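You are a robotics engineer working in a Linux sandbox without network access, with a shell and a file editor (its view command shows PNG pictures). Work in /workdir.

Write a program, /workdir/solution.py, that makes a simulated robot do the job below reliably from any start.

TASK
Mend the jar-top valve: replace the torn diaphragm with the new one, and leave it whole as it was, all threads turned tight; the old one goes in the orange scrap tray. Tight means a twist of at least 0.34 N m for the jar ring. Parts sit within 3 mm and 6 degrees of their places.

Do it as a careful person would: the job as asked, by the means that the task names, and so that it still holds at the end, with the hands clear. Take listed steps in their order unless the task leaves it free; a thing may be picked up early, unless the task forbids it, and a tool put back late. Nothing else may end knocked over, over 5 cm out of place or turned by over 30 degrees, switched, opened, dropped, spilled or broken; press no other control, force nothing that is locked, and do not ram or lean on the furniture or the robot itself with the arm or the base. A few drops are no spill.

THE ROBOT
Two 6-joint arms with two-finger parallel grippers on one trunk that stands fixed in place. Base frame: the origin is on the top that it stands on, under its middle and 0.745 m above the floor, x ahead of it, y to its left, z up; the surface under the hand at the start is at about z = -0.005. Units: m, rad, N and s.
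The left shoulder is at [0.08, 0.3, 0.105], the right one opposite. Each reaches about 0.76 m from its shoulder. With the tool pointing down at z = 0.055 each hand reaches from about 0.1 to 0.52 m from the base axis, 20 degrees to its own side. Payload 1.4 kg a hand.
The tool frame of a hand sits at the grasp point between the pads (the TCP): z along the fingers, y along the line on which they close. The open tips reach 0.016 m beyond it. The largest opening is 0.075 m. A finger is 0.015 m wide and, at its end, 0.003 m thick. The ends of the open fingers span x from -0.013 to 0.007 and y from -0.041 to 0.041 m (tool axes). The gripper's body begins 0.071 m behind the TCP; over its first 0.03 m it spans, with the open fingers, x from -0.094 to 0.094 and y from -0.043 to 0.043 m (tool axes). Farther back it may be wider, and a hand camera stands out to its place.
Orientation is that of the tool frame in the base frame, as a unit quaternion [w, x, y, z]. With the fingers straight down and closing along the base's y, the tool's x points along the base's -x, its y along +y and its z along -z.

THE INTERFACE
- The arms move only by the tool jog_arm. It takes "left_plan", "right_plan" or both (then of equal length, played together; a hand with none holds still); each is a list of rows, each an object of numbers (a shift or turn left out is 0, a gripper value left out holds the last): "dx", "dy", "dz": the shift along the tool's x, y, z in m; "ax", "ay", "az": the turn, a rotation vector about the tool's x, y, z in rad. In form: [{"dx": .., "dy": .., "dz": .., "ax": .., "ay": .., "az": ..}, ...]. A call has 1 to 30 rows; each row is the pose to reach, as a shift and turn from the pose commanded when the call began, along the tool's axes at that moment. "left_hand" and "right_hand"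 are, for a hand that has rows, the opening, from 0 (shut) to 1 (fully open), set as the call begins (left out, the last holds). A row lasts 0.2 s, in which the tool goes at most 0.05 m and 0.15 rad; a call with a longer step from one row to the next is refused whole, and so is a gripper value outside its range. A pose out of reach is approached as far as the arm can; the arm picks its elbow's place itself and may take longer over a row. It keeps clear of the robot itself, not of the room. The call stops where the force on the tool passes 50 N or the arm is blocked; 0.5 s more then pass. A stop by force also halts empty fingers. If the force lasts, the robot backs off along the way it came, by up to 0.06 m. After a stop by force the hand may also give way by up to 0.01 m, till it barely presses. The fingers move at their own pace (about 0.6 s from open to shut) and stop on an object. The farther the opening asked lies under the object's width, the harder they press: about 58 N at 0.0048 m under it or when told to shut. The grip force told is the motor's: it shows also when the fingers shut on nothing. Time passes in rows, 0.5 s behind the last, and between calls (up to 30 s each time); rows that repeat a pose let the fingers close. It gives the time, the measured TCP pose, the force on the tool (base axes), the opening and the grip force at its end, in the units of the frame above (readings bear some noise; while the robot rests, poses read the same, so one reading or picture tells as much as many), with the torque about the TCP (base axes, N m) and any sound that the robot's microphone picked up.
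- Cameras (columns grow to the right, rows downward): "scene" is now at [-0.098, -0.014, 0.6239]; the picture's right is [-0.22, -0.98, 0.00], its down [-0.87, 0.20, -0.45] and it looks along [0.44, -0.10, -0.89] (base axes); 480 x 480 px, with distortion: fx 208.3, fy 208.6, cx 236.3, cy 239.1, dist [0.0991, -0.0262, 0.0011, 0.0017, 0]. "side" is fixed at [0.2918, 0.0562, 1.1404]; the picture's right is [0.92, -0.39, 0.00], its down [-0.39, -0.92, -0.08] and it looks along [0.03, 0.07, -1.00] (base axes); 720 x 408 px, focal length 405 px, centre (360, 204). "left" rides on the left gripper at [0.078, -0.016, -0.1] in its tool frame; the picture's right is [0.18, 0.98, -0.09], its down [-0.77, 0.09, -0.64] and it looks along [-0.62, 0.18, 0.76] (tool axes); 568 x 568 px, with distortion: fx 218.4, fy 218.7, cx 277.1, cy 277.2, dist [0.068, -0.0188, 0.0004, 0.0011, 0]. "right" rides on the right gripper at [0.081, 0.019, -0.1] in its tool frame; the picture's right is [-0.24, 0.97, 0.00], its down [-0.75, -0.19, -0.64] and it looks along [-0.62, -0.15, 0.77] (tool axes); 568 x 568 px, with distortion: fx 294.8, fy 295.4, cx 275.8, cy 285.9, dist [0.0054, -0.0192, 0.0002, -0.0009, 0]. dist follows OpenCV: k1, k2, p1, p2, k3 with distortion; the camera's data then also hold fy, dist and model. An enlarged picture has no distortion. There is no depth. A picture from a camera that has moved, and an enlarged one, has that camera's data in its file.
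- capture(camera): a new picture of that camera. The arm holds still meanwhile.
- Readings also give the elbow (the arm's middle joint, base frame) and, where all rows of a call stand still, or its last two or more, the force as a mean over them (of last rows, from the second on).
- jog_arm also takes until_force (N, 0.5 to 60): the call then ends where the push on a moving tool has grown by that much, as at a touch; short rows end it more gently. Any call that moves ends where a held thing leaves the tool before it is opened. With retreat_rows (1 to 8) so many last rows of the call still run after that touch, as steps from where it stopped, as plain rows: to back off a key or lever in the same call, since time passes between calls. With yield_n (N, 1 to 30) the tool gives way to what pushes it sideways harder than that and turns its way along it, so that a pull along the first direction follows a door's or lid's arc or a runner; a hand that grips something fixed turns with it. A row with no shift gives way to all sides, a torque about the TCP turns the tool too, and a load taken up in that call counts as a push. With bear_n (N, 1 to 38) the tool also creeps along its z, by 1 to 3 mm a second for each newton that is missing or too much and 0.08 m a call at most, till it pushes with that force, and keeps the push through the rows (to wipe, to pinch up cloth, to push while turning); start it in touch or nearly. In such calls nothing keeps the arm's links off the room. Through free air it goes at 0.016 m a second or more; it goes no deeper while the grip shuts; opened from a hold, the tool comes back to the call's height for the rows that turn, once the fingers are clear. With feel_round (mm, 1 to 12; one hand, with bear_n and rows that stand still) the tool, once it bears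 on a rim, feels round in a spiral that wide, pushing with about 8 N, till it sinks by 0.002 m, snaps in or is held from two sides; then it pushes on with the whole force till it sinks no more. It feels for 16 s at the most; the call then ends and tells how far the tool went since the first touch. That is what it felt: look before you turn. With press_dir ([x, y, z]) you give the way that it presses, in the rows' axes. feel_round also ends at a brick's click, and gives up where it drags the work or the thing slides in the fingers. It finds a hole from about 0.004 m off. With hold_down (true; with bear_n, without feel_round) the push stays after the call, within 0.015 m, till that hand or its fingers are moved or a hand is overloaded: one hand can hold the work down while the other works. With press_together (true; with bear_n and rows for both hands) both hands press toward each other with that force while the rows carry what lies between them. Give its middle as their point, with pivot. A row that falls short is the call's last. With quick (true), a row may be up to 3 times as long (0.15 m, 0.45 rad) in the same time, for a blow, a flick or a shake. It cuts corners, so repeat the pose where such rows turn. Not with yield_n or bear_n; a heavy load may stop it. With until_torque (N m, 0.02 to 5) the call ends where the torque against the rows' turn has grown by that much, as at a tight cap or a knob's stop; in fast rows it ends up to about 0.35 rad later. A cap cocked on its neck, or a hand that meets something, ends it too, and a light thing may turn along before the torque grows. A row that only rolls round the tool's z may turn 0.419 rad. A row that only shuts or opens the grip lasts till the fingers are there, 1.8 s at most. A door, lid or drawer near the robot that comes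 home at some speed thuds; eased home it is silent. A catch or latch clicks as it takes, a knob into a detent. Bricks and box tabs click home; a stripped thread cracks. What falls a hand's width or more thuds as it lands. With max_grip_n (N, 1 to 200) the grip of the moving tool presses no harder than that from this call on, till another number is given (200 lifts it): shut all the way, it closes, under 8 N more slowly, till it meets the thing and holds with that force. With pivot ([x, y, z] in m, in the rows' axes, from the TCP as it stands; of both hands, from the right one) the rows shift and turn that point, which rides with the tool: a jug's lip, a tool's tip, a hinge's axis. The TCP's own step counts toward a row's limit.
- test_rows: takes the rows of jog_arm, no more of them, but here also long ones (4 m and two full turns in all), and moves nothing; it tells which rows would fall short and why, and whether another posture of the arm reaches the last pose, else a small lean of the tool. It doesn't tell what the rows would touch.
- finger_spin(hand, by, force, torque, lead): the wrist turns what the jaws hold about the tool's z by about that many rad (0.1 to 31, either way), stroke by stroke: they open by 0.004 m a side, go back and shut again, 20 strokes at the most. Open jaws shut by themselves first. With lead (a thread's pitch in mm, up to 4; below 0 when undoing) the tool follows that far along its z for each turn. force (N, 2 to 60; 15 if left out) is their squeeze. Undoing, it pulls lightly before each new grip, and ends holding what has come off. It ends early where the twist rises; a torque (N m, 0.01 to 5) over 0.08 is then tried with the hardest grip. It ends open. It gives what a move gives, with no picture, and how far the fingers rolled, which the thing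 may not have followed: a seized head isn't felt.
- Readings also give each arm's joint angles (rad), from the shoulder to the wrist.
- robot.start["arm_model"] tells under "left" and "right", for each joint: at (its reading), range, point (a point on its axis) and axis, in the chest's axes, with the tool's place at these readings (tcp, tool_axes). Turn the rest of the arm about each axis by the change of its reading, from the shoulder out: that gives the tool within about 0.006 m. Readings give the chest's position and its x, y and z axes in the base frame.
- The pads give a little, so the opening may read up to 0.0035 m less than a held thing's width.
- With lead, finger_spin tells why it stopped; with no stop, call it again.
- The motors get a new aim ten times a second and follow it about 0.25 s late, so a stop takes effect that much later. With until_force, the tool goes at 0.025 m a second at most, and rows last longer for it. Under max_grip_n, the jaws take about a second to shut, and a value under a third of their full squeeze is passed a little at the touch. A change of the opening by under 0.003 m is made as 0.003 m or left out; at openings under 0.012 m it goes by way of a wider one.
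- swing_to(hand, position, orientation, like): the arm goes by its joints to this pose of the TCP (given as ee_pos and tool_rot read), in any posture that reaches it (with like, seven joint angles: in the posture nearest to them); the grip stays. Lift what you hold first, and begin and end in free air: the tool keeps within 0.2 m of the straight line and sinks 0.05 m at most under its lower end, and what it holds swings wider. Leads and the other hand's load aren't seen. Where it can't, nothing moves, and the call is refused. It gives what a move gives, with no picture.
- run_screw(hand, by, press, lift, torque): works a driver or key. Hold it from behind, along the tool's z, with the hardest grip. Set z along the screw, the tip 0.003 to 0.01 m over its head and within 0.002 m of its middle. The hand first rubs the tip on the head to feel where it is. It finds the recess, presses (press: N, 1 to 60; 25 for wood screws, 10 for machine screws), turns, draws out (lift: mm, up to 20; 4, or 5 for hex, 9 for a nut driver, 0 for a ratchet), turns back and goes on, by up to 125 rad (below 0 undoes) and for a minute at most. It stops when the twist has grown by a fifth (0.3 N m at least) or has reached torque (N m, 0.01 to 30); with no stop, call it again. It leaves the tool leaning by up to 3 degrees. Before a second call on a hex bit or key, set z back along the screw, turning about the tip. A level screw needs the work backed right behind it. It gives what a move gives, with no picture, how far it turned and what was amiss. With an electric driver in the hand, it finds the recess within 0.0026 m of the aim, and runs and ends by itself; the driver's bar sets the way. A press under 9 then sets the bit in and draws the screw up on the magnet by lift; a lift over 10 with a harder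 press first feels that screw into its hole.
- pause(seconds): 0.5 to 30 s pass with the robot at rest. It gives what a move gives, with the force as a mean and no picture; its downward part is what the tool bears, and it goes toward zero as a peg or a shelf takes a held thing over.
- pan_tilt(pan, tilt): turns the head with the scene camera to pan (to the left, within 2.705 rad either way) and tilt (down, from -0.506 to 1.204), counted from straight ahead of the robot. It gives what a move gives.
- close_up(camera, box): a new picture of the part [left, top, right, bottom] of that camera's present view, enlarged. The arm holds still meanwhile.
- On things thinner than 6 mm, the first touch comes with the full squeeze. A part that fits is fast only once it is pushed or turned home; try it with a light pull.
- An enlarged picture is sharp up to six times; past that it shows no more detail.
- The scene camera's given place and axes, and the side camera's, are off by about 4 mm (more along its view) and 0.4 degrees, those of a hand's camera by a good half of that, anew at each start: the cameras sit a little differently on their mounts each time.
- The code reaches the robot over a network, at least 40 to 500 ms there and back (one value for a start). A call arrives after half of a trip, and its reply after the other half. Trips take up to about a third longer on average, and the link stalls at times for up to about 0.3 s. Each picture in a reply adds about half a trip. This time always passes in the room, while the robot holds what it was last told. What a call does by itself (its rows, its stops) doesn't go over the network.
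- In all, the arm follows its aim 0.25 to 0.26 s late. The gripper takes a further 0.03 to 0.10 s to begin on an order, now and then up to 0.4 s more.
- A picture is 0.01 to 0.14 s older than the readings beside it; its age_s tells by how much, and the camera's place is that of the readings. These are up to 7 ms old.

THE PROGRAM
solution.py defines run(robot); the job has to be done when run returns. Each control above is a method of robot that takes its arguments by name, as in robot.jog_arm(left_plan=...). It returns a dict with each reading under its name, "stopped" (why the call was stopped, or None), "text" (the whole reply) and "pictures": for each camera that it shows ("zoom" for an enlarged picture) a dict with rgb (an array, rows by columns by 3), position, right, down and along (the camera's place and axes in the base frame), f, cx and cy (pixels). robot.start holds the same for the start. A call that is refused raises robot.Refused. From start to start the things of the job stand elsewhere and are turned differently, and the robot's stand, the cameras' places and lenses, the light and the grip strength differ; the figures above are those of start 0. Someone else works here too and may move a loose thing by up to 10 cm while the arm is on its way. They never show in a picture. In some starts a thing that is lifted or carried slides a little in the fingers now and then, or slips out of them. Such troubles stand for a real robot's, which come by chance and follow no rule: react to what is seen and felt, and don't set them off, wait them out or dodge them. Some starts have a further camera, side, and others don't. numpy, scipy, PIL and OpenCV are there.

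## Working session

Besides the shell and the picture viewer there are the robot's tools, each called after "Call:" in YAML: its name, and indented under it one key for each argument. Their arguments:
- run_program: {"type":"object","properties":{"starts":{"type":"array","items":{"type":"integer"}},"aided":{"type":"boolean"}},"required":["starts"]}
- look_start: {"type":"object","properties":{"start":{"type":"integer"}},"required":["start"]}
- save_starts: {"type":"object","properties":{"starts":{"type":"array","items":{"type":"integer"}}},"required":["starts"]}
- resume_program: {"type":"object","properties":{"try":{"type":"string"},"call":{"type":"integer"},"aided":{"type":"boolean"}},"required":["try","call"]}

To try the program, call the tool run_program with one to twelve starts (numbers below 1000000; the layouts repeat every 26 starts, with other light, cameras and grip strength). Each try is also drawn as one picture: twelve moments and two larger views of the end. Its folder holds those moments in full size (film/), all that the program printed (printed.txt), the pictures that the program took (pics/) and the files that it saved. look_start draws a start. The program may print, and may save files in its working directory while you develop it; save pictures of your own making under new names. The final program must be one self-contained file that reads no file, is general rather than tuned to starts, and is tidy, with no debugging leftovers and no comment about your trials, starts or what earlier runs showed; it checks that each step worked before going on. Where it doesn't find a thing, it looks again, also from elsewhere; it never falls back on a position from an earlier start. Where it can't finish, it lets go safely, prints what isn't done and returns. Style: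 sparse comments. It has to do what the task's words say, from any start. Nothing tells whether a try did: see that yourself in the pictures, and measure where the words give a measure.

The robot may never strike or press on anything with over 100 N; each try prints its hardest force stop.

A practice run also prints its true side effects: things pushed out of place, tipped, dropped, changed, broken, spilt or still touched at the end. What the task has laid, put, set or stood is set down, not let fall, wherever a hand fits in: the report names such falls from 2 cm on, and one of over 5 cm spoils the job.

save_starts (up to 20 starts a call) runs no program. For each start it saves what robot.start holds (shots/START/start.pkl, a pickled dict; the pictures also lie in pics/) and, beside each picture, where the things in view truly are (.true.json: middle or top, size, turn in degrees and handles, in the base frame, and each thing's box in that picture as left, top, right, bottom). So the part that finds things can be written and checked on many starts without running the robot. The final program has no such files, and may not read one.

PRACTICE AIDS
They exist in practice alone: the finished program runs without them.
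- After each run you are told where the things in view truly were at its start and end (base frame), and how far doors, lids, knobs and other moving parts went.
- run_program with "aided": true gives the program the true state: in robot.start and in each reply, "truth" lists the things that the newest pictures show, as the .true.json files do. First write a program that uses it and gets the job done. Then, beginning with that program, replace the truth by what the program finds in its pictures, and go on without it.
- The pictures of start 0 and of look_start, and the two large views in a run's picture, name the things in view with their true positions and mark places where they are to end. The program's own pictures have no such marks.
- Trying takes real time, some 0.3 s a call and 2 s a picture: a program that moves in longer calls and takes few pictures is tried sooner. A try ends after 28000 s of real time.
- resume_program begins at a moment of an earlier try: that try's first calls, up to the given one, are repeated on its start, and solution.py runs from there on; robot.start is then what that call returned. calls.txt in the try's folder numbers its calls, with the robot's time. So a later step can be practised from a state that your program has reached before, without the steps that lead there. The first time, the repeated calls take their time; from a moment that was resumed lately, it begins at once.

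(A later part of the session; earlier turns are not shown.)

```bash
cd /workdir && cat > dev/span.sh <<'E'
#!/bin/bash
# span.sh rundir from to [pattern]
awk -v a=$2 -v b=$3 '{n=substr($1,2)+0} n>=a&&n<=b' $1/out.txt | grep -E "${4:-.}" | grep -v "see_valve\|> use" | sed 's/(np.float64(\([0-9.]\{3,4\}\)[0-9]*),)/\1/; s/ rel \[[^]]*\]//; s/  */ /g; s/\[ /[/g; s/ \]/]/g' | cut -c1-170
E
chmod +x dev/span.sh; dev/span.sh runs/023_start12 240 250 "fit|plan"; dev/span.sh runs/023_start12 380 470 "see_part|plan|> "; dev/span.sh runs/023_start12 440 475 | tail -8; echo; dev/span.sh runs/023_start13 172 200 "fit|plan|> |TROU|w [0-4]"
```

```text
[241] fit#122 see_part dia q=0.64 d [-0.5 1.3 -0.4] dt 0.1 low [-0.6 -0.4 47.1] lean 0.2 ERR [0.6 0.7 0.1] tilt 0
[241] fit#123 see_part dia q=0.64 d [-0.5 1.3 -0.4] dt 0.1 low [-0.6 -0.4 47.1] lean 0.2 ERR [0.6 0.7 0.1] tilt 0
[241] < plan left h -10 lean 0 into the valve 0.0 
[241] < plan left h -10 lean 0 into the valve 0.0 
[243] fit#124 see_part spring q=0.08 d [17.6 -6.3 0.3] dt 0.7 low [39. 106.7 -0.8] lean 0.7
[243] fit#125 see_part spring q=0.10 d [12.2 -21.1 0.1] dt 7.9 low [55.5 106.2 -0.8] lean 7.9
[247] < plan () 
[249] fit#143 see_part spring q=0.18 d [-2. 2.6 0.2] dt 1.3 low [74.6 -63.3 8.7] lean 86.3 ERR [-170.8 -105.6 -0.3] tilt 0
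[249] fit#144 see_part spring q=0.21 d [-2.3 3.5 0.] dt 8.1 low [74.3 -64.5 7.7] lean 81.8 ERR [-171. -104.7 -0.5] tilt 0
[380] < plan left h 19 lean 0 [350. 384. -5.] 3.14 (9.7s)
[380] > pick jar ring into the valve
[380] < plan left h 19 lean 0 [350. 384. -5.] 3.14 (10.8s)
[382] fit#1444 see_part ring q=0.40 d [-2.6 -2.6 0.5] dt 0.6 low [-186. 5.9 18.5] lean 179.4 ERR [-0. -0.2 -1.] tilt 180
[382] fit#1445 see_part ring q=0.36 d [-2. -2.1 -0.7] dt 2.5 low [-186.4 6.1 17.2] lean 177.0 ERR [0.6 0.2 -2.2] tilt 180
[390] fit#1446 see_part ring q=0.32 d [0.1 0.6 -0.1] dt 0.2 low [-186.7 5.9 18.5] lean 179.2 ERR [0.1 0.4 -1.] tilt 180
[390] fit#1447 see_part ring q=0.30 d [0.1 0.6 -0.1] dt 0.8 low [-186.5 5.8 18.4] lean 178.6 ERR [0.1 0.4 -1.1] tilt 180
[398] > set_down jar ring [350. 384. -5.] 
[410] fit#1452 see_part ring q=0.22 d [0. 0.4 2.] dt 0.7 low [-205.3 -42.4 1.4] lean 0.8 ERR [1.2 -0.1 2.] tilt 180
[410] fit#1453 see_part ring q=0.19 d [-0. 0.3 1.3] dt 4.9 low [-205.7 -41.6 0.7] lean 4.9 ERR [1.2 -0.3 1.3] tilt 180
[410] < plan left h 24 lean 0 into the valve 0.0 
[410] > pick jar ring into the valve
[410] < plan left h 24 lean 0 into the valve 0.0 
[412] fit#1454 see_part ring q=0.27 d [-0.9 1.4 -2.9] dt 0.8 low [-206.5 -43.6 -1.6] lean 0.2 ERR [0.3 1.3 -0.9] tilt 180
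[412] fit#1455 see_part ring q=0.26 d [-0.8 1.4 -0.4] dt 2.4 low [-206.2 -43.6 1.1] lean 2.6 ERR [0.4 1.3 1.6] tilt 180
[416] fit#1456 see_part ring q=0.21 d [0.8 -0.3 -0.6] dt 0.5 low [-206.5 -42.7 -2.3] lean 0.4 ERR [1.1 0.9 -1.5] tilt 180
[416] fit#1457 see_part ring q=0.20 d [0.2 -0.6 2.4] dt 3.6 low [-206.4 -42.8 0.9] lean 3.5 ERR [0.5 0.7 1.5] tilt 180
[421] > insert jar ring
[468] < follow l at [346.4 188. 74.6] h -20 lean 0 err [-0.4 0.2 0.9] [0. -0. 0.] F [-2.5 0.6 3.5] Mz -0.01 w 54.6 
[469] < follow l at [346.4 188. 74.5] h -20 lean 0 err [-0.4 0.2 0.8] [0. -0. 0.] F [-1. -0.1 5.1] Mz -0.02 w 54.6 
[471] fit#1485 see_load ring q=0.21 d [-0. -0. 0.] dt 0.1 low [0.4 -0.7 67.] lean 0.1 ERR [1.1 -0.2 1.5] tilt 180
[471] fit#1486 see_load ring q=0.20 d [0.1 0. -0.1] dt 0.2 low [0.4 -0.6 66.9] lean 0.3 ERR [1.1 -0.1 1.4] tilt 180
[472] < follow l at [346.5 188.3 74.5] h -20 lean 0 err [-0.6 0.1 0.9] [0. 0.2 0.] F [-2.7 -0.8 4.3] Mz -0.02 w 54.6 
[473] < follow l at [346.5 188.1 74.5] h -20 lean 0 err [-0.6 -0.1 0.9] [0. 0.2 0.] F [-1.9 1.4 4.9] Mz -0.01 w 54.6 
[474] < follow l at [346.6 188.3 74.5] h -20 lean 0 err [-0.5 0.1 0.9] [-0. 0.1 0.] F [-0.2 -1.3 6.9] Mz -0.04 w 54.6 
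[475] < follow l at [346.6 188.3 74.4] h -20 lean 0 err [-0.5 0.1 0.8] [-0. 0.1 0.] F [2.3 -1.3 8.] Mz 0.01 w 54.6 

[172] < plan right h 67 lean 4 into the scrap tray 2.83 (1.3s)
[172] > pick torn diaphragm into the scrap tray
[172] < plan right h 67 lean 4 into the scrap tray 2.83 
[174] fit#178 see_part dia q=0.47 d [2.8 1.3 1.] dt 0.7 low [209.6 27.7 20.8] lean 162.7 ERR [1.6 -1.3 -2.2] tilt 163
[174] fit#179 see_part dia q=0.48 d [2.9 1.4 0.9] dt 0.8 low [209.6 27.7 20.7] lean 162.8 ERR [1.7 -1.2 -2.3] tilt 163
[180] fit#180 see_part dia q=0.34 d [0.1 0.2 0.7] dt 0.1 low [209.4 27.7 21.5] lean 162.8 ERR [1.7 -1. -1.5] tilt 163
[180] fit#181 see_part dia q=0.34 d [0.1 0.2 0.6] dt 0.1 low [209.4 27.7 21.5] lean 162.8 ERR [1.7 -1. -1.6] tilt 163
[182] < follow r at [225. -123.2 20.5] h 67 lean 5 err [1.5 0.3 0.] [-0.3 -0.3 0.1] F [-0.2 -1. 0.3] Mz 0.03 w 34.7 
[182] TROUBLE in pick the fingers do not hold the torn diaphragm
[182] > recover torn diaphragm
[183] < follow r at [224.9 -123.1 20.5] h 67 lean 5 err [1.4 0.4 0.] [-0.3 -0.3 0.2] F [-0.8 -1.2 0.1] Mz -0.02 w 46.6 
[184] < follow r at [225.8 -122.2 58.2] h 67 lean 5 err [2.3 1.3 -2.3] [-0.6 -0. 0.2] F [-0.2 0.8 -0.9] Mz -0.01 w 46.6 
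[184] > find torn diaphragm
[186] < plan () 
[186] > pinch torn diaphragm 
[188] fit#203 see_part dia q=0.52 d [-0.2 -0.3 0.1] dt 0.3 low [222.5 17.2 17.9] lean 140.7 ERR [4.5 1.5 -4.] tilt 141
[188] fit#204 see_part dia q=0.53 d [-0.2 -0.3 0.2] dt 0.6 low [222.6 17.1 17.9] lean 140.4 ERR [4.5 1.5 -3.9] tilt 141
[191] < follow r at [216.6 -129.2 13.4] h 30 lean 0 err [-1. -0.1 -1.3] [-0.1 -0. -0.1] F [0.5 -0.2 0.2] Mz 0.02 w 23.1 
[192] < follow r at [215. -130.4 27.7] h 30 lean 0 err [-2.5 -1.4 -3.] [-0.3 0.2 -0.1] F [1.4 1.4 -2.1] Mz -0.01 w 23.1 
[192] > set_down torn diaphragm [174. -40. -5.] 
[193] < follow r at [172.6 -39.5 29.8] h 60 lean 0 err [-0.2 0.8 0.5] [0.1 0. -0.3] F [0.1 1.1 1.9] Mz 0.02 w 23.1 
[194] fit#205 see_load dia q=0.06 d [0.2 0.3 2.1] dt 0.1 low [149. -44.6 36.5] lean 140.5 ERR [5.7 11.3 -11.5] tilt 138
[194] fit#206 see_load dia q=0.14 d [-0.2 -0.3 2.8] dt 8.1 low [150.5 -45.8 36.1] lean 132.9 ERR [5.3 10.7 -10.8] tilt 138
[194] TROUBLE in set_down the torn diaphragm is not seen in the fingers
[194] > recover torn diaphragm
[195] < follow r at [172.8 -40.7 42.6] h 60 lean 1 err [0. -0.4 -2.7] [-0.4 0.2 -0.4] F [-0.3 -0.6 -0.9] Mz -0.02 w 23.1 
[195] > set_down torn diaphragm [174. -40. -5.] 
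[196] < follow r at [172.3 -40.6 30.9] h 60 lean 1 err [-0.4 -0.3 1.6] [0.3 0. -0.] F [-0.1 0.7 2.3] Mz -0.05 w 23.1 
[197] fit#207 see_load dia q=0.06 d [0.6 0.4 2.] dt 0.1 low [150.1 -44.2 37.4] lean 139.9 ERR [6.9 10.2 -11.5] tilt 138
[197] fit#208 see_load dia q=0.14 d [-0.6 -0.3 2.7] dt 6.5 low [151.7 -45.7 37.2] lean 133.4 ERR [5.8 9.6 -10.8] tilt 138
[197] TROUBLE in set_down the torn diaphragm is not seen in the fingers
[198] < follow r at [171.7 -39.8 15.] h 60 lean 1 err [-1. 0.6 1.4] [0.2 0.1 0.] F [0.5 0.3 0.8] Mz 0.01 w 23.1 
[199] < follow r at [171.7 -40.6 13.6] h 60 lean 1 err [-1. -0.2 -0.] [0.2 0.1 -0.] F [0.5 0.2 -0.1] Mz 0.0 w 36.1 
[200] < follow r at [171.8 -41.8 51.9] h 60 lean 0 err [-0.8 -1.4 -1.7] [-0.2 0.3 -0.] F [0.1 -0.4 -0.8] Mz -0.04 w 36.1 
[200] > find torn diaphragm
```

```bash
cd /workdir && wc -l src/*.py && cat src/a_geom.py src/b_view.py src/c_shapes.py
```

```text
  109 src/a_geom.py
  136 src/b_view.py
  195 src/c_shapes.py
  101 src/d_locate.py
  269 src/e_arm.py
  253 src/f_bench.py
   91 src/g_plan.py
  588 src/h_job.py
 1742 total
"""Replace the diaphragm of a jar-top valve.

The valve is taken apart (ring, bonnet, spring, torn diaphragm) and built up again round the
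new diaphragm. The arms' readings are too coarse for that, so each grasp and each insertion is
steered by fitting the known outlines of the parts and of the valve's plate to hand pictures.
"""
from dataclasses import dataclass, replace
from itertools import islice, product

import cv2
import numpy as np
from scipy import ndimage
from scipy.optimize import least_squares
from scipy.spatial import ConvexHull
from scipy.spatial.transform import Rotation

MM = 0.001
UP = np.array([0.0, 0.0, 1.0])
DOWN = np.diag([-1.0, 1.0, -1.0])


class Trouble(Exception):
    """A step did not work."""


# ---------------------------------------------------------------- poses

def rexp(v):
    return cv2.Rodrigues(np.asarray(v, float))[0]


def rlog(R):
    return Rotation.from_matrix(R).as_rotvec()


def rz(angle):
    return rexp([0.0, 0.0, angle])


def unit(v):
    return v / np.maximum(np.linalg.norm(v, axis=-1, keepdims=True), 1e-12)


def norm(v):
    return np.linalg.norm(v, axis=-1)


def wrap(angle):
    return (angle + np.pi) % (2 * np.pi) - np.pi


def pose(R=np.eye(3), p=(0, 0, 0)):
    T = np.eye(4)
    T[:3, :3], T[:3, 3] = R, p
    return T


def inv(T):
    return pose(T[:3, :3].T, -T[:3, :3].T @ T[:3, 3])


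def apply(T, X):
    return np.asarray(X) @ T[:3, :3].T + T[:3, 3]


def moved(T, shift=(0, 0, 0), turn=(0, 0, 0)):
    """T shifted and turned about its own origin, both along the outer frame's axes."""
    return pose(rexp(turn) @ T[:3, :3], T[:3, 3] + shift)


def gap(A, B):
    """The shift and the turn that take A to B."""
    return B[:3, 3] - A[:3, 3], rlog(B[:3, :3] @ A[:3, :3].T)


def between(A, B, step, turn):
    """Poses from after A up to B, no farther apart than step and turn."""
    shift, swivel = gap(A, B)
    count = int(max(norm(shift) / step, norm(swivel) / turn)) + 1
    return [moved(A, shift * i / count, swivel * i / count) for i in range(1, count + 1)]


def about(point, turn):
    """The motion that turns about an axis through point."""
    R = rexp(turn)
    return pose(R, point - R @ point)


def swing(a, b):
    """The least turn that takes the direction a to b."""
    axis = np.cross(a, b)
    return unit(axis) * np.arctan2(norm(axis), a @ b)


def lean(T):
    return np.arccos(np.clip(T[2, 2], -1, 1))


def tilted(R, tilt):
    """R, turned by the least that makes its z lean by tilt."""
    upright = swing(R[:, 2], UP)
    return rexp(upright - unit(upright) * tilt) @ R


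def heading(tool):
    """The yaw of a tool that points down."""
    return np.arctan2(-tool[0, 1], tool[1, 1])


# ---------------------------------------------------------------- pictures

RED, GREEN, BLUE = range(3)


class View:
    """A picture with its lens, the pose T of its camera and the mask of what the robot hides in it."""

    def __init__(self, picture):
        self.rgb = np.asarray(picture["rgb"], np.float32)
        self.height, self.width = self.rgb.shape[:2]
        u, _, vt = np.linalg.svd(np.array([picture[k] for k in ("right", "down", "along")]).T)
        self.T = pose(u @ vt, picture["position"])
        self.f = np.array([picture["f"], picture.get("fy", picture["f"])], float)
        self.c = np.array([picture["cx"], picture["cy"]], float) - 0.5
        self.dist = np.array(picture.get("dist", np.zeros(5)), float)
        self.hidden = np.zeros(self.rgb.shape[:2], bool)

    @property
    def eye(self):
        return self.T[:3, 3]

    def depth(self, X):
        return (np.asarray(X) - self.eye) @ self.T[:3, 2]

    def project(self, X):
        C = (np.asarray(X) - self.eye) @ self.T[:3, :3]
        x, y = np.moveaxis(C[..., :2] / np.maximum(C[..., 2:], 0.005), -1, 0)
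        k1, k2, p1, p2, k3 = self.dist
        r2 = np.minimum(x * x + y * y, 3.0)
        k = 1 + r2 * (k1 + r2 * (k2 + r2 * k3))
        xy = np.stack([x * k + 2 * p1 * x * y + p2 * (r2 + 2 * x * x),
                       y * k + 2 * p2 * x * y + p1 * (r2 + 2 * y * y)], -1)
        return np.clip(xy * self.f + self.c, -1e4, 1e4)

    def rays(self, uv):
        xy = ((np.asarray(uv, float) - self.c) / self.f).reshape(-1, 1, 2)
        xy = cv2.undistortPoints(xy, np.eye(3), self.dist)[:, 0]
        rays = unit(np.c_[xy, np.ones(len(xy))]) @ self.T[:3, :3].T
        return rays.reshape(np.shape(uv)[:-1] + (3,))

    def at_height(self, uv, z):
        rays = self.rays(uv)
        return self.eye + rays * ((z - self.eye[2]) / np.minimum(rays[..., 2:], -0.02))

    def tint(self, over=RED, under=BLUE):
        """One colour over another, as a logarithm."""
        image = cv2.GaussianBlur(self.rgb, (0, 0), 0.8) + 12
        return np.log(image[..., over] / image[..., under])

    def inside(self, uv, margin=2):
        return ((uv >= margin) & (uv <= np.array([self.width, self.height]) - 1 - margin)).all(-1)

    def shows(self, uv):
        return self.inside(uv, 4) & (sample(self.hidden, uv) < 0.5)

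    def fill(self, hulls, grow=0):
        """The mask of the convex hulls of these sets of points."""
        mask = np.zeros((self.height, self.width), np.uint8)
        for X in hulls:
            X = X[self.depth(X) > 0.01]
            if len(X) > 2:
                cv2.fillConvexPoly(mask, cv2.convexHull(np.round(self.project(X)).astype(np.int32)), 1)
        return cv2.dilate(mask, disc(grow)) > 0


def disc(radius):
    return cv2.getStructuringElement(cv2.MORPH_ELLIPSE, (2 * int(radius) + 1,) * 2)


def sample(image, uv):
    flat = np.asarray(uv, np.float32).reshape(-1, 2)
    grid = np.resize(flat, (len(flat) // 1024 + 1, 1024, 2))
    out = cv2.remap(np.asarray(image, np.float32), grid, None, cv2.INTER_LINEAR, borderMode=cv2.BORDER_REPLICATE)
    return out.reshape((-1,) + image.shape[2:])[:len(flat)].reshape(np.shape(uv)[:-1] + image.shape[2:])


def edge_strength(view, uv, normal, reach, blur):
    """How strongly the picture shows an edge across each normal, for offsets within +-reach."""
    image = cv2.GaussianBlur(view.rgb, (0, 0), blur)
    steps = np.arange(-reach - 1, reach + 2)
    along = normal[:, ::-1] * [1, -1]
    spots = (uv[:, None, None] + steps[:, None, None] * normal[:, None, None]
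             + np.array([-2.0, 0.0, 2.0])[:, None] * along[:, None, None])
    colour = sample(image, spots)
    across = norm((colour[:, 2:] - colour[:, :-2]).mean(2))
    askew = norm(colour[:, 1:-1, 2] - colour[:, 1:-1, 0]) / 2
    return across, (across - 1.5 * askew) / np.sqrt(colour[:, 1:-1].mean((2, 3)) + 20)


def edge_peaks(view, uv, normal, reach, count=5):
    """Offsets and weights of the strongest edges on each normal."""
    across, strength = edge_strength(view, uv, normal, reach + 1, 0.9)
    a, b, c = across[:, :-2], across[:, 1:-1], across[:, 2:]
    strength = np.where((b >= a) & (b > c), np.maximum(strength[:, 1:-1] - 0.15, 0), 0)
    offset = np.arange(-reach, reach + 1) + np.clip((a - c) / (2 * np.minimum(a - 2 * b + c, -1e-6)), -1, 1)
    best = np.argsort(-strength, 1)[:, :count]
    strength = np.take_along_axis(strength, best, 1)
    return np.take_along_axis(offset, best, 1), strength / (strength + 0.4)


def on_screen(view, X, tangent):
    uv = view.project(X)
    return uv, unit(view.project(X + 1e-4 * tangent) - uv)[..., ::-1] * [1, -1]


def fit_edges(view, outline, x, spread, reaches):
    """Refine x until outline(x) = (points, tangents, visible) lies on the picture's edges.

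    x keeps near zero by about spread. Gives x and the share of the outline that was found.
    """
    x, spread = np.array(x, float), np.asarray(spread, float)
    found = 0.0
    for reach in reaches:
        X, tangent, seen = outline(x, True)
        uv, normal = on_screen(view, X, tangent)
        seen = seen & view.shows(uv)
        if seen.sum() < 20:
            return x, 0.0
        uv, normal = uv[seen], normal[seen]
        offset, weight = edge_peaks(view, uv, normal, reach)
        J = np.stack([((view.project(outline(x + d, False)[0][seen]) - uv) * normal).sum(1) * 100
                      for d in np.diag(spread) / 100], 1)
        step = np.zeros(len(x))
        for width in np.geomspace(reach / 2, max(reach / 6, 0.7), 8):
            miss = offset - (J @ step)[:, None]
            w = weight * np.exp(-0.5 * (miss / width) ** 2)
            share = w.max(1)
            aim = (w ** 3 * offset).sum(1) / ((w ** 3).sum(1) + 1e-30)
            A = J.T * (share * 0.15 / width ** 2)
            step = np.linalg.solve(A @ J + np.eye(len(x)), A @ aim - x / spread)
        x += step * spread
        found = share.sum() / (len(share) + 10)
    return x, found


# ---------------------------------------------------------------- shapes (mm, at nominal size)

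class Lathe:
    """A turned solid: its closed profile and its visible rims, both as (radius, height)."""

    def __init__(self, profile, rims=None, frame=np.eye(4)):
        self.profile, self.frame = np.array(profile, float), frame
        self.rims = [(r, z) for r, z in profile if r] if rims is None else rims
        self.radius, self.top = self.profile.max(0)
        self.low = self.profile[:, 1].min() - 2
        solid = np.zeros((int(4 * (self.top - self.low)) + 8, int(4 * self.radius) + 8), np.uint8)
        cv2.fillPoly(solid, [np.round(4 * (self.profile - [0, self.low])).astype(np.int32)], 1)
        self.solid = cv2.erode(solid, disc(2)) > 0

    def outline(self, eye):
        eye = apply(inv(self.frame), eye)
        points, tangents = [], []
        for r, z in self.rims:
            X = circle(r, z, int(20 + 2 * round(r)))
            points.append(X)
            tangents.append(np.cross(UP, X) / r)
        for (r0, z0), (r1, z1) in zip(self.profile, self.profile[1:]):
            if z1 - z0 > 4 and r0 == r1 > 0:
                z = np.linspace(z0 + 1, z1 - 1, int(np.clip(round(z1 - z0) // 2, 3, 8)))
                for side in (-1, 1):
                    a = np.arctan2(eye[1], eye[0]) + side * np.arccos(min(1, r0 / (norm(eye[:2]) + 1e-9)))
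                    points.append([r0 * np.cos(a), r0 * np.sin(a), 0] + z[:, None] * UP)
                    tangents.append(np.tile(UP, (len(z), 1)))
        return apply(self.frame, np.vstack(points)), np.vstack(tangents) @ self.frame[:3, :3].T

    def holds(self, X):
        X = apply(inv(self.frame), X)
        row = np.clip(np.round(4 * (X[..., 2] - self.low)), 0, self.solid.shape[0] - 1)
        column = np.minimum(np.round(4 * np.hypot(X[..., 0], X[..., 1])), self.solid.shape[1] - 1)
        return self.solid[row.astype(int), column.astype(int)]

    def hulls(self):
        return [apply(self.frame, np.vstack([circle(r0, z0), circle(r1, z1)]))
                for (r0, z0), (r1, z1) in zip(self.profile, self.profile[1:]) if z1 > z0]


class Coil:
    """A right-handed coil spring with a flat half turn at each end."""

    def __init__(self, mean_radius, wire, top, turns):
        self.top, self.radius, self.wire = top, mean_radius + wire, wire
        t = np.linspace(0, turns, 139)
        z = np.interp(t, [0.5, turns - 0.5], [wire, top - wire])
        self.line = np.c_[mean_radius * np.cos(2 * np.pi * t), mean_radius * np.sin(2 * np.pi * t), z]

    def outline(self, eye):
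        return self.line, unit(np.gradient(self.line, axis=0))

    def holds(self, X):
        return np.zeros(X.shape[:-1], bool)

    def hulls(self):
        return [np.vstack([circle(self.radius, 0), circle(self.radius, self.top)])]


class Fixture:
    """The valve's body and pipes on their plate; the origin is on the bench, under the valve's axis."""

    top, radius, thickness = 61.5, 100.0, 7.15

    def __init__(self):
        self.corners = rectangle(-101.0, 100.3, -45.0, 45.2, self.thickness)
        label = rectangle(-61.15, 60.45, -42.15, -29.7, self.thickness)
        lines = [np.linspace(a, b, int(norm(b - a) / pitch) + 4)[1:-1]
                 for loop, pitch in ((self.corners, 3), (label, 5)) for a, b in zip(loop, np.roll(loop, -1, 0))]
        self.lines = np.vstack(lines), np.vstack([unit(np.gradient(X, axis=0)) for X in lines])
        pipe = [(0, 20), (12.9, 20), (12.9, 41.2), (18, 41.2), (17.9, 58), (12.9, 58), (12.9, 70.8),
                (14.5, 70.8), (14.5, 82.8), (12.9, 82.8), (12.9, 90.8), (0, 90.8)]
        self.solids = [Lathe(pipe, [pipe[7], pipe[8], pipe[10]], pose(rexp([0, way, 0]), [-0.35, 0.1, 27.75]))
                       for way in (-np.pi / 2, np.pi / 2)]
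        self.solids.append(Lathe([(0, 7), (25, 7), (25.5, self.top), (23.5, self.top), (23.5, 53), (18, 53),
                                  (18, 45), (0, 45)], []))

    def outline(self, eye):
        return [np.vstack(rows) for rows in zip(self.lines, *(s.outline(eye) for s in self.solids[:2]))]

    def holds(self, X):
        return np.any([s.holds(X) for s in self.solids], 0)

    def hulls(self):
        plate = np.vstack([self.corners, self.corners * [1, 1, 0]])
        return [plate] + [np.vstack(s.hulls()) for s in self.solids]


def rectangle(x0, x1, y0, y1, z):
    return np.array([[x0, y0, z], [x1, y0, z], [x1, y1, z], [x0, y1, z]], float)


def circle(r, z, count=24):
    a = np.linspace(0, 2 * np.pi, count, endpoint=False)
    return np.c_[r * np.cos(a), r * np.sin(a), np.full(count, z)]


class Thing:
    """A shape at the pose T; scale is metres per nominal millimetre."""

    def __init__(self, shape, T, scale):
        self.shape, self.T, self.scale = shape, T, scale

    def at(self, T):
        return Thing(self.shape, T, self.scale)

    def world(self, X):
        return apply(self.T, np.asarray(X) * self.scale)

    def local(self, X):
        return apply(inv(self.T), X) / self.scale

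    def point(self, height):
        return self.world(height * UP)

    @property
    def middle(self):
        return self.point(self.shape.top / 2)

    @property
    def size(self):
        """The radius of a ball round the middle that holds it."""
        return np.hypot(self.shape.radius, self.shape.top / 2) * self.scale

    def nudged(self, x):
        """Shifted by x[:3], then tilted by x[3:5] and spun by x[5] about its own middle and axes."""
        R = self.T[:3, :3] @ rexp([x[3], x[4], 0]) @ rz(x[5])
        return self.at(pose(R, self.middle + x[:3] - R[:, 2] * self.shape.top / 2 * self.scale))

    def hulls(self):
        return [self.world(X) for X in self.shape.hulls()]

    def heights(self):
        return np.vstack(self.hulls())[:, 2]

    def hides(self, X, eye):
        X, eye = self.local(X), self.local(eye)
        way = np.r_[0.7:8:0.7, 8:130:2.0]
        return self.shape.holds(X[:, None] + unit(eye - X)[:, None] * way[:, None]).any(1)

    def outline(self, eye, others=None):
        """Points and tangents of the edges; with others (things in the way), also which are visible."""
        X, tangent = self.shape.outline(self.local(eye))
        X = self.world(X)
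        seen = None if others is None else ~np.any([t.hides(X, eye) for t in (self, *others)], 0)
        return X, tangent @ self.T[:3, :3].T, seen


@dataclass(eq=False)
class Part:
    """A part of the valve and how it is handled; lengths are nominal millimetres, tilts degrees."""

    name: str
    shape: object
    seat: float         # the height of its underside when it is in its place,
    gate: float         # where it meets what guides it,
    clear: float        # and where it is free of all below it
    grips: tuple        # (height, width) where it is held; the last is for when it lies upside down
    force: float
    rests: tuple        # the tilts at which it can lie
    frees: tuple        # the tilts at which it may be let go
    enough: float = 0.2  # the least fit that counts as seeing it
    play: float = 0.5   # how closely it is lined up
    thread: float = 0   # how far it is screwed down from where it comes to rest

    @property
    def rest(self):
        return self.seat + self.thread

    def grip(self, thing):
        return self.grips[-1 if lean(thing.T) > 2.0 else 0]


FIXTURE = Fixture()
RING = Part("jar ring",
            Lathe([(26, 0), (29, 0), (29, 17.3), (26.4, 20.3), (18.65, 20.3), (18.65, 15.8), (26, 15.8)]),
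            seat=49.5, gate=63, clear=111, grips=((13.5, 58.3),), force=55, rests=(0, 90, 180),
            frees=(0, 20, 40, 90, 98, 180), thread=6.5)
BONNET = Part("bonnet",
              Lathe([(0, 0), (22.2, 0), (22.2, 9), (17.65, 9), (17.65, 20), (15.1, 25.1), (12.1, 25.1), (12.4, 32),
                     (12.4, 46.35), (12.1, 52.4), (10, 54.5), (0, 54.5)]),
              seat=56.2, gate=62, clear=77, grips=((39, 24.3), (4.5, 44.4)), force=35, rests=(0, 103, 180),
              frees=(0, 12, 24, 103, 135))
SPRING = Part("spring", Coil(8.45, 0.8, 20, 6),
              seat=56.2, gate=71, clear=71, grips=((12, 18.3),), force=15, rests=(0, 90), frees=(0, 12, 22, 90),
              enough=0.33, play=1.0)
TORN = Part("torn diaphragm",
            Lathe([(0, 0), (12.2, 0), (12.2, 6), (22, 6), (22, 8.3), (6.55, 8.3), (6.55, 21.6), (5.1, 23.1),
                   (0, 23.1)]),
            seat=47.7, gate=56, clear=62, grips=((17.5, 13), (7, 44)), force=25, rests=(0, 36, 140, 180),
            frees=(0, 18, 36, 60, 140))
NEW = replace(TORN, name="new diaphragm")
```

```bash
cd /workdir && cat src/d_locate.py src/e_arm.py
```

```text
# ---------------------------------------------------------------- finding a shape near a guess

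def line_field(view, wire=None):
    """Per pixel, the doubled direction across the edge there, or across a bright wire of that radius."""
    if wire is None:
        image = np.sqrt(cv2.GaussianBlur(view.rgb, (0, 0), 1.0) + 20)
        gx, gy = cv2.Sobel(image, -1, 1, 0), cv2.Sobel(image, -1, 0, 1)
        field = np.dstack([(gx * gx - gy * gy).sum(2), 2 * (gx * gy).sum(2)])
        return field / (norm(field)[..., None] + 1.5)
    blur = max(0.8 * wire, 0.8)
    image = cv2.GaussianBlur(np.log(view.rgb[..., :2].mean(2) + 20), (0, 0), blur) * np.float32(blur ** 2 / 4)
    field = np.dstack([cv2.Sobel(image, -1, 0, 2) - cv2.Sobel(image, -1, 2, 0), -2 * cv2.Sobel(image, -1, 1, 1)])
    return field / (norm(field)[..., None] + 0.06)


def agreement(field, uv, normal):
    seen, (a, b) = sample(field, uv), np.moveaxis(normal, -1, 0)
    return seen[..., 0] * (a * a - b * b) + seen[..., 1] * 2 * a * b


def envelope_match(edges, uv, wire):
    """For each set of points on a wire: how well edges run round the whole of it, and none farther out."""
    outward = np.float32(circle(1, 0, 40)[:, :2])
    rim = np.take_along_axis(uv, (outward @ np.float32(uv).swapaxes(1, 2)).argmax(2)[..., None], 1)
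    bands = agreement(edges, rim + outward * wire * np.reshape([0.85, 1.5, 1.9, 2.5, 3.5], (-1, 1, 1, 1)), outward)
    return bands[0].mean(1) - np.maximum(bands[1:], 0).mean((0, 2))


def search(view, thing, spread, others, steps):
    """Anneal a cloud of nudges of thing, in steps of so many mm, to where its lines match the picture best."""
    X, tangent, seen = thing.outline(view.eye, others)
    keep = np.flatnonzero(seen)[::seen.sum() // 140 + 1]
    if len(keep) < 15:
        return np.zeros(6), 0.0
    R, coil = thing.T[:3, :3], isinstance(thing.shape, Coil)
    X, tangent = (X[keep] - thing.middle) @ R, tangent[keep] @ R
    shown = np.float32(~view.hidden)
    shown[[0, -1]] = shown[:, [0, -1]] = 0
    pixels = view.f[0] * thing.scale / view.depth(thing.middle)
    sharp = line_field(view) * shown[..., None]
    wires = line_field(view, thing.shape.wire * pixels) * shown[..., None] if coil else None
    levers = np.array([1, 1, 1, thing.size, thing.size, thing.size / (10 if coil else 1)])
    rng = np.random.default_rng(0)
    x = np.vstack([np.zeros(6), rng.normal(size=(2000, 6)) * spread])
    for step in steps:
        turns = R @ (Rotation.from_rotvec(x[:, 3:] * [1, 1, 0]) * Rotation.from_rotvec(x[:, 3:] * UP)).as_matrix()
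        points = X @ turns.swapaxes(1, 2) + (thing.middle + x[:, :3])[:, None]
        uv, normal = on_screen(view, points, tangent @ turns.swapaxes(1, 2))
        edges = cv2.GaussianBlur(sharp, (0, 0), max(0.6 * step * pixels, 0.12 * pixels, 0.5))
        match = agreement(wires if coil else edges, uv, normal).mean(1)
        if coil:
            # Seen end on, all turns would score on one ring.
            match += envelope_match(edges, uv, thing.shape.wire * pixels)
            match *= np.minimum(0.65 + norm(np.cross(turns[:, :, 2], unit(thing.middle - view.eye))), 1)
        match /= sample(shown, uv).mean(1) + 0.3
        order = np.argsort(-match / (1 + 0.015 * ((x / spread) ** 2).sum(1)))[:int(8 + 30 * min(step, 1))]
        best, score = x[order], match[order[0]]
        stride = np.minimum(spread / 2, step * MM / levers)
        x = np.vstack([best, rng.choice(best, 500) + rng.normal(size=(500, 6)) * stride * rng.random((500, 1))])
    return best[0], score


def quality(fit):
    return fit[1]


def locate(view, thing, sideways, upward, tilt, others=(), spin=1e-4, roughly=False):
    """The thing where the picture shows it, within about these spreads of its pose, and how well it fits."""
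    spread = np.array([sideways, sideways, upward, tilt, tilt, spin])
    if view.depth(thing.middle) < 0.03:
        return thing, 0.0
    pixels = view.f[0] * MM / view.depth(thing.middle)
    doubt = max(sideways, upward, tilt * thing.size) / MM
    x = np.zeros(6)
    if isinstance(thing.shape, Coil):
        # One picture does not tell a coil's distance, so it may only shift the way that is more in doubt.
        spread[[2] if sideways > upward else [0, 1]], spread[5] = 0.0002, 20
        x, found = search(view, thing, spread, others, np.geomspace(max(doubt / 3, 1.2), 0.15, 9))
        return thing.nudged(x), found
    if roughly or doubt * pixels > 4:
        x, found = search(view, thing, spread, others, np.geomspace(max(doubt / 3, 1), 2 / pixels, 5))
    if not roughly:
        x, found = fit_edges(view, lambda x, check: thing.nudged(x).outline(view.eye, others if check else None),
                             x, spread, (10, 6, 4, 3) if pixels > 2.5 else (6, 4, 2))
    return thing.nudged(x), found


def judged(view, fit, others, reach):
    """A fit that began from a wild guess, scored anew so that each spot of the picture counts once."""
    thing, found = fit
    if isinstance(thing.shape, Coil):
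        return (thing.nudged([0, 0, 0, np.pi, 0, 0]) if lean(thing.T) > np.pi / 2 else thing), 0.85 * found
    X, tangent, seen = thing.outline(view.eye, others)
    uv = view.project(X)
    seen &= view.shows(uv)
    spots = np.round(uv[seen] * view.depth(thing.middle) / view.f[0] / 0.002)
    keep = np.flatnonzero(seen)[np.unique(spots, axis=0, return_index=True)[1]]
    found = fit_edges(view, lambda x, _: (X[keep] + x, tangent[keep], True), np.zeros(3), [1e-4] * 3, [reach])[1]
    return thing, found * min(len(keep) / (0.3 * len(X)), 1)


# ---------------------------------------------------------------- the arms

# A finger's edge as its camera sees it, with y counted from the pad.
FINGER = MM * np.array([[-53.7, 0, -55], [-19.2, 0, -0.9], [-4.4, 0, 15.8], [6.6, 0, 15.7], [6.6, 2.85, 15.7],
                        [6.5, 6, -2], [9, 19.8, -48]])
FINGER_ROOT = MM * rectangle(-75, 10, 0, 26, -62)
PALM = MM * np.vstack([rectangle(-94, 14, -50, 50, z) for z in (-60, -100)])
PAD = MM * np.array([0.0, 0.0, 9.0])
# Balls (x, y, z, radius) that stand for a finger and for the rest of the hand.
FINGER_BALLS = MM * np.array([[5, 1.5, 14.3, 2], [-3, 1.5, 14.3, 2], [4, 3, -2, 4], [-16, 3, -2, 4], [1, 7, -25, 9],
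                              [-29, 7, -25, 9], [-2, 11, -53, 16], [-42, 11, -53, 16], [-76, 11, -68, 17]])
HAND_BALLS = MM * np.array([[x, y, -90, 26] for x in (-10, -45, -75) for y in (-25, 25)]
                           + [[-44, 0, -135, 36], [-44, 0, -175, 40]])
# The give of each joint, in rad per metre of the hand's lever about it.
SAG = np.array([0, 0.039, 0.02, 0.08, 0, 0])
BIAS_LIMIT = np.array([0.012] * 3 + [0.08] * 3)
OPEN = 0.075
FELL_SHORT = "an arm fell short"


def angle_about(axis, a, b):
    return np.arctan2(np.linalg.det([axis, a, b]), a @ b - (a @ axis) * (b @ axis))


class Chain:
    """An arm's kinematics: a turntable, three parallel hinges and two wrist axes that cross."""

    def __init__(self, model, chest):
        used = norm(np.array(model["axis"])) > 0.5
        self.axes = unit(np.array(model["axis"])[used]) @ chest[:3, :3].T
        self.points = apply(chest, np.array(model["point"])[used])
        self.limits = np.array(model["range"])[used] - np.array(model["at"])[used, None]
        self.home = chest @ pose(Rotation.from_matrix(np.array(model["tool_axes"]).T).as_matrix(), model["tcp"])
        self.wrist = self.points[5] + self.axes[5] * ((self.points[4] - self.points[5]) @ self.axes[5])

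    def joint(self, i, angle):
        R = rexp(self.axes[i] * angle)
        return pose(R, self.points[i] - R @ self.points[i])

    def links(self, q):
        links = [np.eye(4)]
        for i, angle in enumerate(q):
            links.append(links[-1] @ self.joint(i, angle))
        return links[1:]

    def tool(self, q):
        return self.links(q)[-1] @ self.home

    def solve(self, T):
        a, p = self.axes, self.points
        M = T @ inv(self.home)
        turn = angle_about(a[0], self.wrist - p[0], apply(M, self.wrist) - p[0])
        M = self.joint(0, -turn) @ M
        pitch = angle_about(a[1], a[5], M[:3, :3] @ a[5])
        hinges = rexp(a[1] * pitch)
        R = hinges.T @ M[:3, :3]
        yaw = angle_about(a[4], a[5], R @ a[5])
        roll = angle_about(a[5], a[4], rexp(-a[4] * yaw) @ R @ a[4])
        reach = apply(M, self.wrist) + hinges @ (p[3] - self.wrist) - p[1]
        upper, fore = p[2] - p[1], p[3] - p[2]
        bend = (reach @ reach - upper @ upper - fore @ fore) / (2 * norm(upper) * norm(fore))
        elbow = np.arccos(np.clip(bend, -1, 1)) - angle_about(a[1], upper, fore)
        shoulder = angle_about(a[1], upper + rexp(a[1] * elbow) @ fore, reach)
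        return np.array([turn, shoulder, elbow, wrap(pitch - shoulder - elbow), yaw, roll])

    def room(self, q):
        """How far the joints are from their limits, and the elbow from being stretched out."""
        return min((q - self.limits[:, 0] - [0, 0, 0.25, 0, 0, 0]).min(), (self.limits[:, 1] - q).min())

    def sag(self, q):
        links = self.links(q)
        hand = apply(links[-1] @ self.home, HAND_BALLS[:, :3].mean(0))
        return SAG * [np.linalg.det([L[:3, :3] @ a, hand - apply(L, p), -UP])
                      for L, a, p in zip(links, self.axes, self.points)]


class Link:
    """The robot's calls and its newest readings."""

    def __init__(self, robot):
        self.robot, self.now = robot, dict(robot.start)
        self.lenses = {name: View(picture) for name, picture in robot.start["pictures"].items()}

    def call(self, name, **arguments):
        try:
            reply = getattr(self.robot, name)(**arguments)
        except self.robot.Refused as refusal:
            raise Trouble(f"{name} was refused: {refusal}") from None
        self.now.update(reply)
        return reply

    def capture(self, camera):
        picture = self.call("capture", camera=camera)["pictures"][camera]
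        self.lenses[camera] = View(picture)
        return View(picture)

    def close_up(self, camera, point, radius):
        lens = self.lenses[camera]
        half = lens.f[0] * radius * norm(point - lens.eye) / max(lens.depth(point), 0.03) ** 2
        half = int(np.clip(half, lens.width / 13, lens.width / 2 - 1))
        u, v = np.clip(lens.project(point), half, [lens.width - half, lens.height - half])
        box = [int(u) - half, int(v) - half, int(u) + half, int(v) + half]
        return View(self.call("close_up", camera=camera, box=box)["pictures"]["zoom"])


class Arm:
    """One arm, moved in true poses: its readings are corrected by joint offsets and a shift."""

    def __init__(self, link, side):
        self.link, self.side = link, side
        chest = pose(np.array(link.now["chest axes"]).T, link.now["chest position"])
        self.chain = Chain(link.now["arm_model"][side], chest)
        self.base = self.chain.points[0] * [1, 1, 0]
        self.mount = inv(self.reading) @ link.lenses[side].T
        self.errors, self.calibrated = np.zeros(9), False
        self.resync()

    def read(self, name):
        return self.link.now[f"{self.side}_{name}"]

    @property
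    def reading(self):
        w, x, y, z = self.read("tool_rot")
        return pose(Rotation.from_quat([x, y, z, w]).as_matrix(), self.read("ee_pos"))

    @property
    def tool(self):
        return self.true(self.reading, self.errors)

    @property
    def width(self):
        return self.read("grip_width")

    def true(self, reading, errors):
        q = self.chain.solve(reading)
        change = self.chain.tool(q + errors[:6] + self.chain.sag(q)) @ inv(self.chain.tool(q))
        return moved(change @ reading, errors[6:])

    def correct(self, errors):
        self.aim, self.errors = self.true(self.as_read(self.aim), errors), errors

    def joints(self, T):
        q = self.chain.solve(moved(T, -self.errors[6:]))
        return q, q - self.errors[:6] - self.chain.sag(q - self.errors[:6])

    def as_read(self, T):
        true, read = self.joints(T)
        return self.chain.tool(read) @ inv(self.chain.tool(true)) @ moved(T, -self.errors[6:])

    def reaches(self, T, margin=0.02):
        return self.chain.room(self.chain.solve(moved(T, -self.errors[6:])) - self.errors[:6]) > margin

    def azimuth(self, point):
        return np.arctan2(point[1] - self.base[1], point[0] - self.base[0])

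    def eased(self, T, pivot=PAD, most=0.5):
        """T, leaning outward about a point of the tool by as little as the arm needs to get there."""
        point = apply(T, pivot)
        axis = unit(np.cross(point - self.base, UP))
        for angle in np.arange(0, most, 0.03):
            leaning = about(point, axis * angle) @ T
            if self.reaches(leaning):
                return leaning
        return T

    def balls(self, T, width):
        """Balls (x, y, z, radius) that cover the hand at T, the wrist and the forearm."""
        fingers = [(FINGER_BALLS + [0, width / 2, 0, 0]) * [1, side, 1, 1] for side in (-1, 1)]
        balls = np.vstack([*fingers, HAND_BALLS, np.r_[self.mount[:3, 3], 0.024]])
        balls[:, :3] = apply(T, balls[:, :3])
        links = self.chain.links(self.chain.solve(moved(T, -self.errors[6:])))
        elbow, hinge, motor = (apply(links[i], self.chain.points[i]) + self.errors[6:] for i in (2, 3, 4))
        arm = np.vstack([np.linspace(elbow, hinge, 4), motor])
        return np.vstack([balls, np.c_[arm, np.full(len(arm), 0.05)]])

    def own_room(self, balls):
        """How far the hand is from where the robot would stop it short of its own shoulder and upper arm."""
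        shoulder = self.base + rz(self.azimuth(balls[-1])) @ [0.02, 0, 0.105]
        spine = np.vstack([np.linspace(self.base, shoulder, 6), np.linspace(shoulder, balls[-5, :3], 12)])
        return (norm(balls[:-5, None, :3] - spine) - balls[:-5, 3:]).min() - 0.048

    def hulls(self):
        """The hulls of the hand, the forearm and the upper arm as they stand."""
        balls = self.balls(self.tool, self.width)
        groups = balls[:-5], balls[-5:], np.vstack([balls[-5], np.r_[self.chain.points[1], 0.05]])
        spokes = np.vstack([circle(1, 0, 8), UP, -UP])
        return [(group[:, None, :3] + group[:, None, 3:] * spokes).reshape(-1, 3) for group in groups]

    def fingers(self, tool):
        """The hulls of what the camera sees of its own hand."""
        finger = np.vstack([FINGER, FINGER_ROOT]) + [0, self.width / 2, 0]
        return [apply(tool, X) for X in (finger, finger * [1, -1, 1], PALM)]

    def resync(self):
        """After a stop, the robot commands the pose that it read; the hand then hangs a little lower."""
        reading = self.reading
        self.bias = np.r_[0, 0, 0, 0.022 * unit(np.cross(reading[:3, 3] - self.base, UP))]
        self.command, self.aim = moved(reading, self.bias[:3], self.bias[3:]), self.tool

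    def follow(self, poses, width=None, **options):
        """Play one row for each pose. Tells why the robot stopped early, if it did."""
        poses = [T for A, B in zip([self.aim] + poses, poses) for T in between(A, B, 0.035, 0.135)]
        for first in range(0, len(poses), 30):
            some = poses[first:first + 30]
            commands = [moved(self.as_read(T), self.bias[:3], self.bias[3:]) for T in some]
            rows = [dict(zip(("dx", "dy", "dz", "ax", "ay", "az"), map(float, np.r_[S[:3, 3], rlog(S[:3, :3])])))
                    for S in inv(self.command) @ commands]
            if width is not None:
                options[f"{self.side}_hand"] = float(np.clip(width / OPEN, 0, 1))
            reply = self.link.call("jog_arm", **{f"{self.side}_plan": rows}, **options)
            self.command, self.aim = commands[-1], some[-1]
            if reply["stopped"] or "out of reach" in reply["text"]:
                self.resync()
            if reply["stopped"] or norm(gap(self.aim, some[-1])[0]) > 0.02:
                return reply["stopped"] or FELL_SHORT
        return None

    def go(self, poses, **options):
        """Follow poses to their end; where the robot will not go on, come back the same way."""
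        way = [self.aim] + poses
        stopped = self.follow(poses, **options)
        if stopped == FELL_SHORT:
            reached = np.argmin([norm(gap(self.aim, T)[0]) for T in way])
            self.follow(way[:max(reached, 1)][::-1])
        if stopped:
            raise Trouble(stopped)

    def move(self, goal, step=0.008, turn=0.08, **options):
        self.go(between(self.aim, goal, step, turn), **options)

    def settle(self, goal, within=0.0005, step=0.008, **options):
        """Move to goal through free air, and make up for what the soft joints fall short by."""
        self.move(goal, step, **options)
        for _ in range(4):
            shift, turn = gap(self.tool, goal)
            if norm(shift * [1, 1, 0.3]) < within and norm(turn) < 20 * within:
                break
            self.bias = np.clip(self.bias + np.r_[shift * [1, 1, 0.6], 0.7 * turn], -BIAS_LIMIT, BIAS_LIMIT)
            self.move(goal)

    def grip(self, force):
        self.go([self.aim] * 6, width=0, max_grip_n=force)

    def open(self, width):
        self.follow([self.aim] * 4, width=width)

    def look(self, point=None, radius=None):
        """A picture, enlarged round point if that is given; its mask hidden covers the hand."""
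        tool = self.tool
        self.link.lenses[self.side].T = tool @ self.mount
        view = self.link.capture(self.side) if point is None else self.link.close_up(self.side, point, radius)
        view.T = tool @ self.mount
        view.hidden = view.fill(self.fingers(tool), 2 + view.f[0] / 300)
        return view

    def find_mount(self):
        """Tell from the fingers' edges where the camera really sits on the hand."""
        view, tool = self.look(apply(self.tool, PAD), 0.056), self.tool
        view.hidden[:] = False
        edge = np.vstack([np.linspace(a, b, 22)[1:-1] for a, b in zip(FINGER, FINGER[1:])]) + [0, self.width / 2, 0]
        way = np.repeat(unit(np.diff(FINGER, axis=0)), 20, 0)
        edge, way = (np.vstack([X, X * [1, -1, 1]]) for X in (edge, way))
        shift, found = fit_edges(view, lambda x, _: (apply(tool, edge + x), way @ tool[:3, :3].T, True),
                                 np.zeros(3), [0.0025] * 3, (30, 15, 8, 4, 3))
        if found > 0.3:
            self.mount = moved(self.mount, -shift)
        return found > 0.3
```

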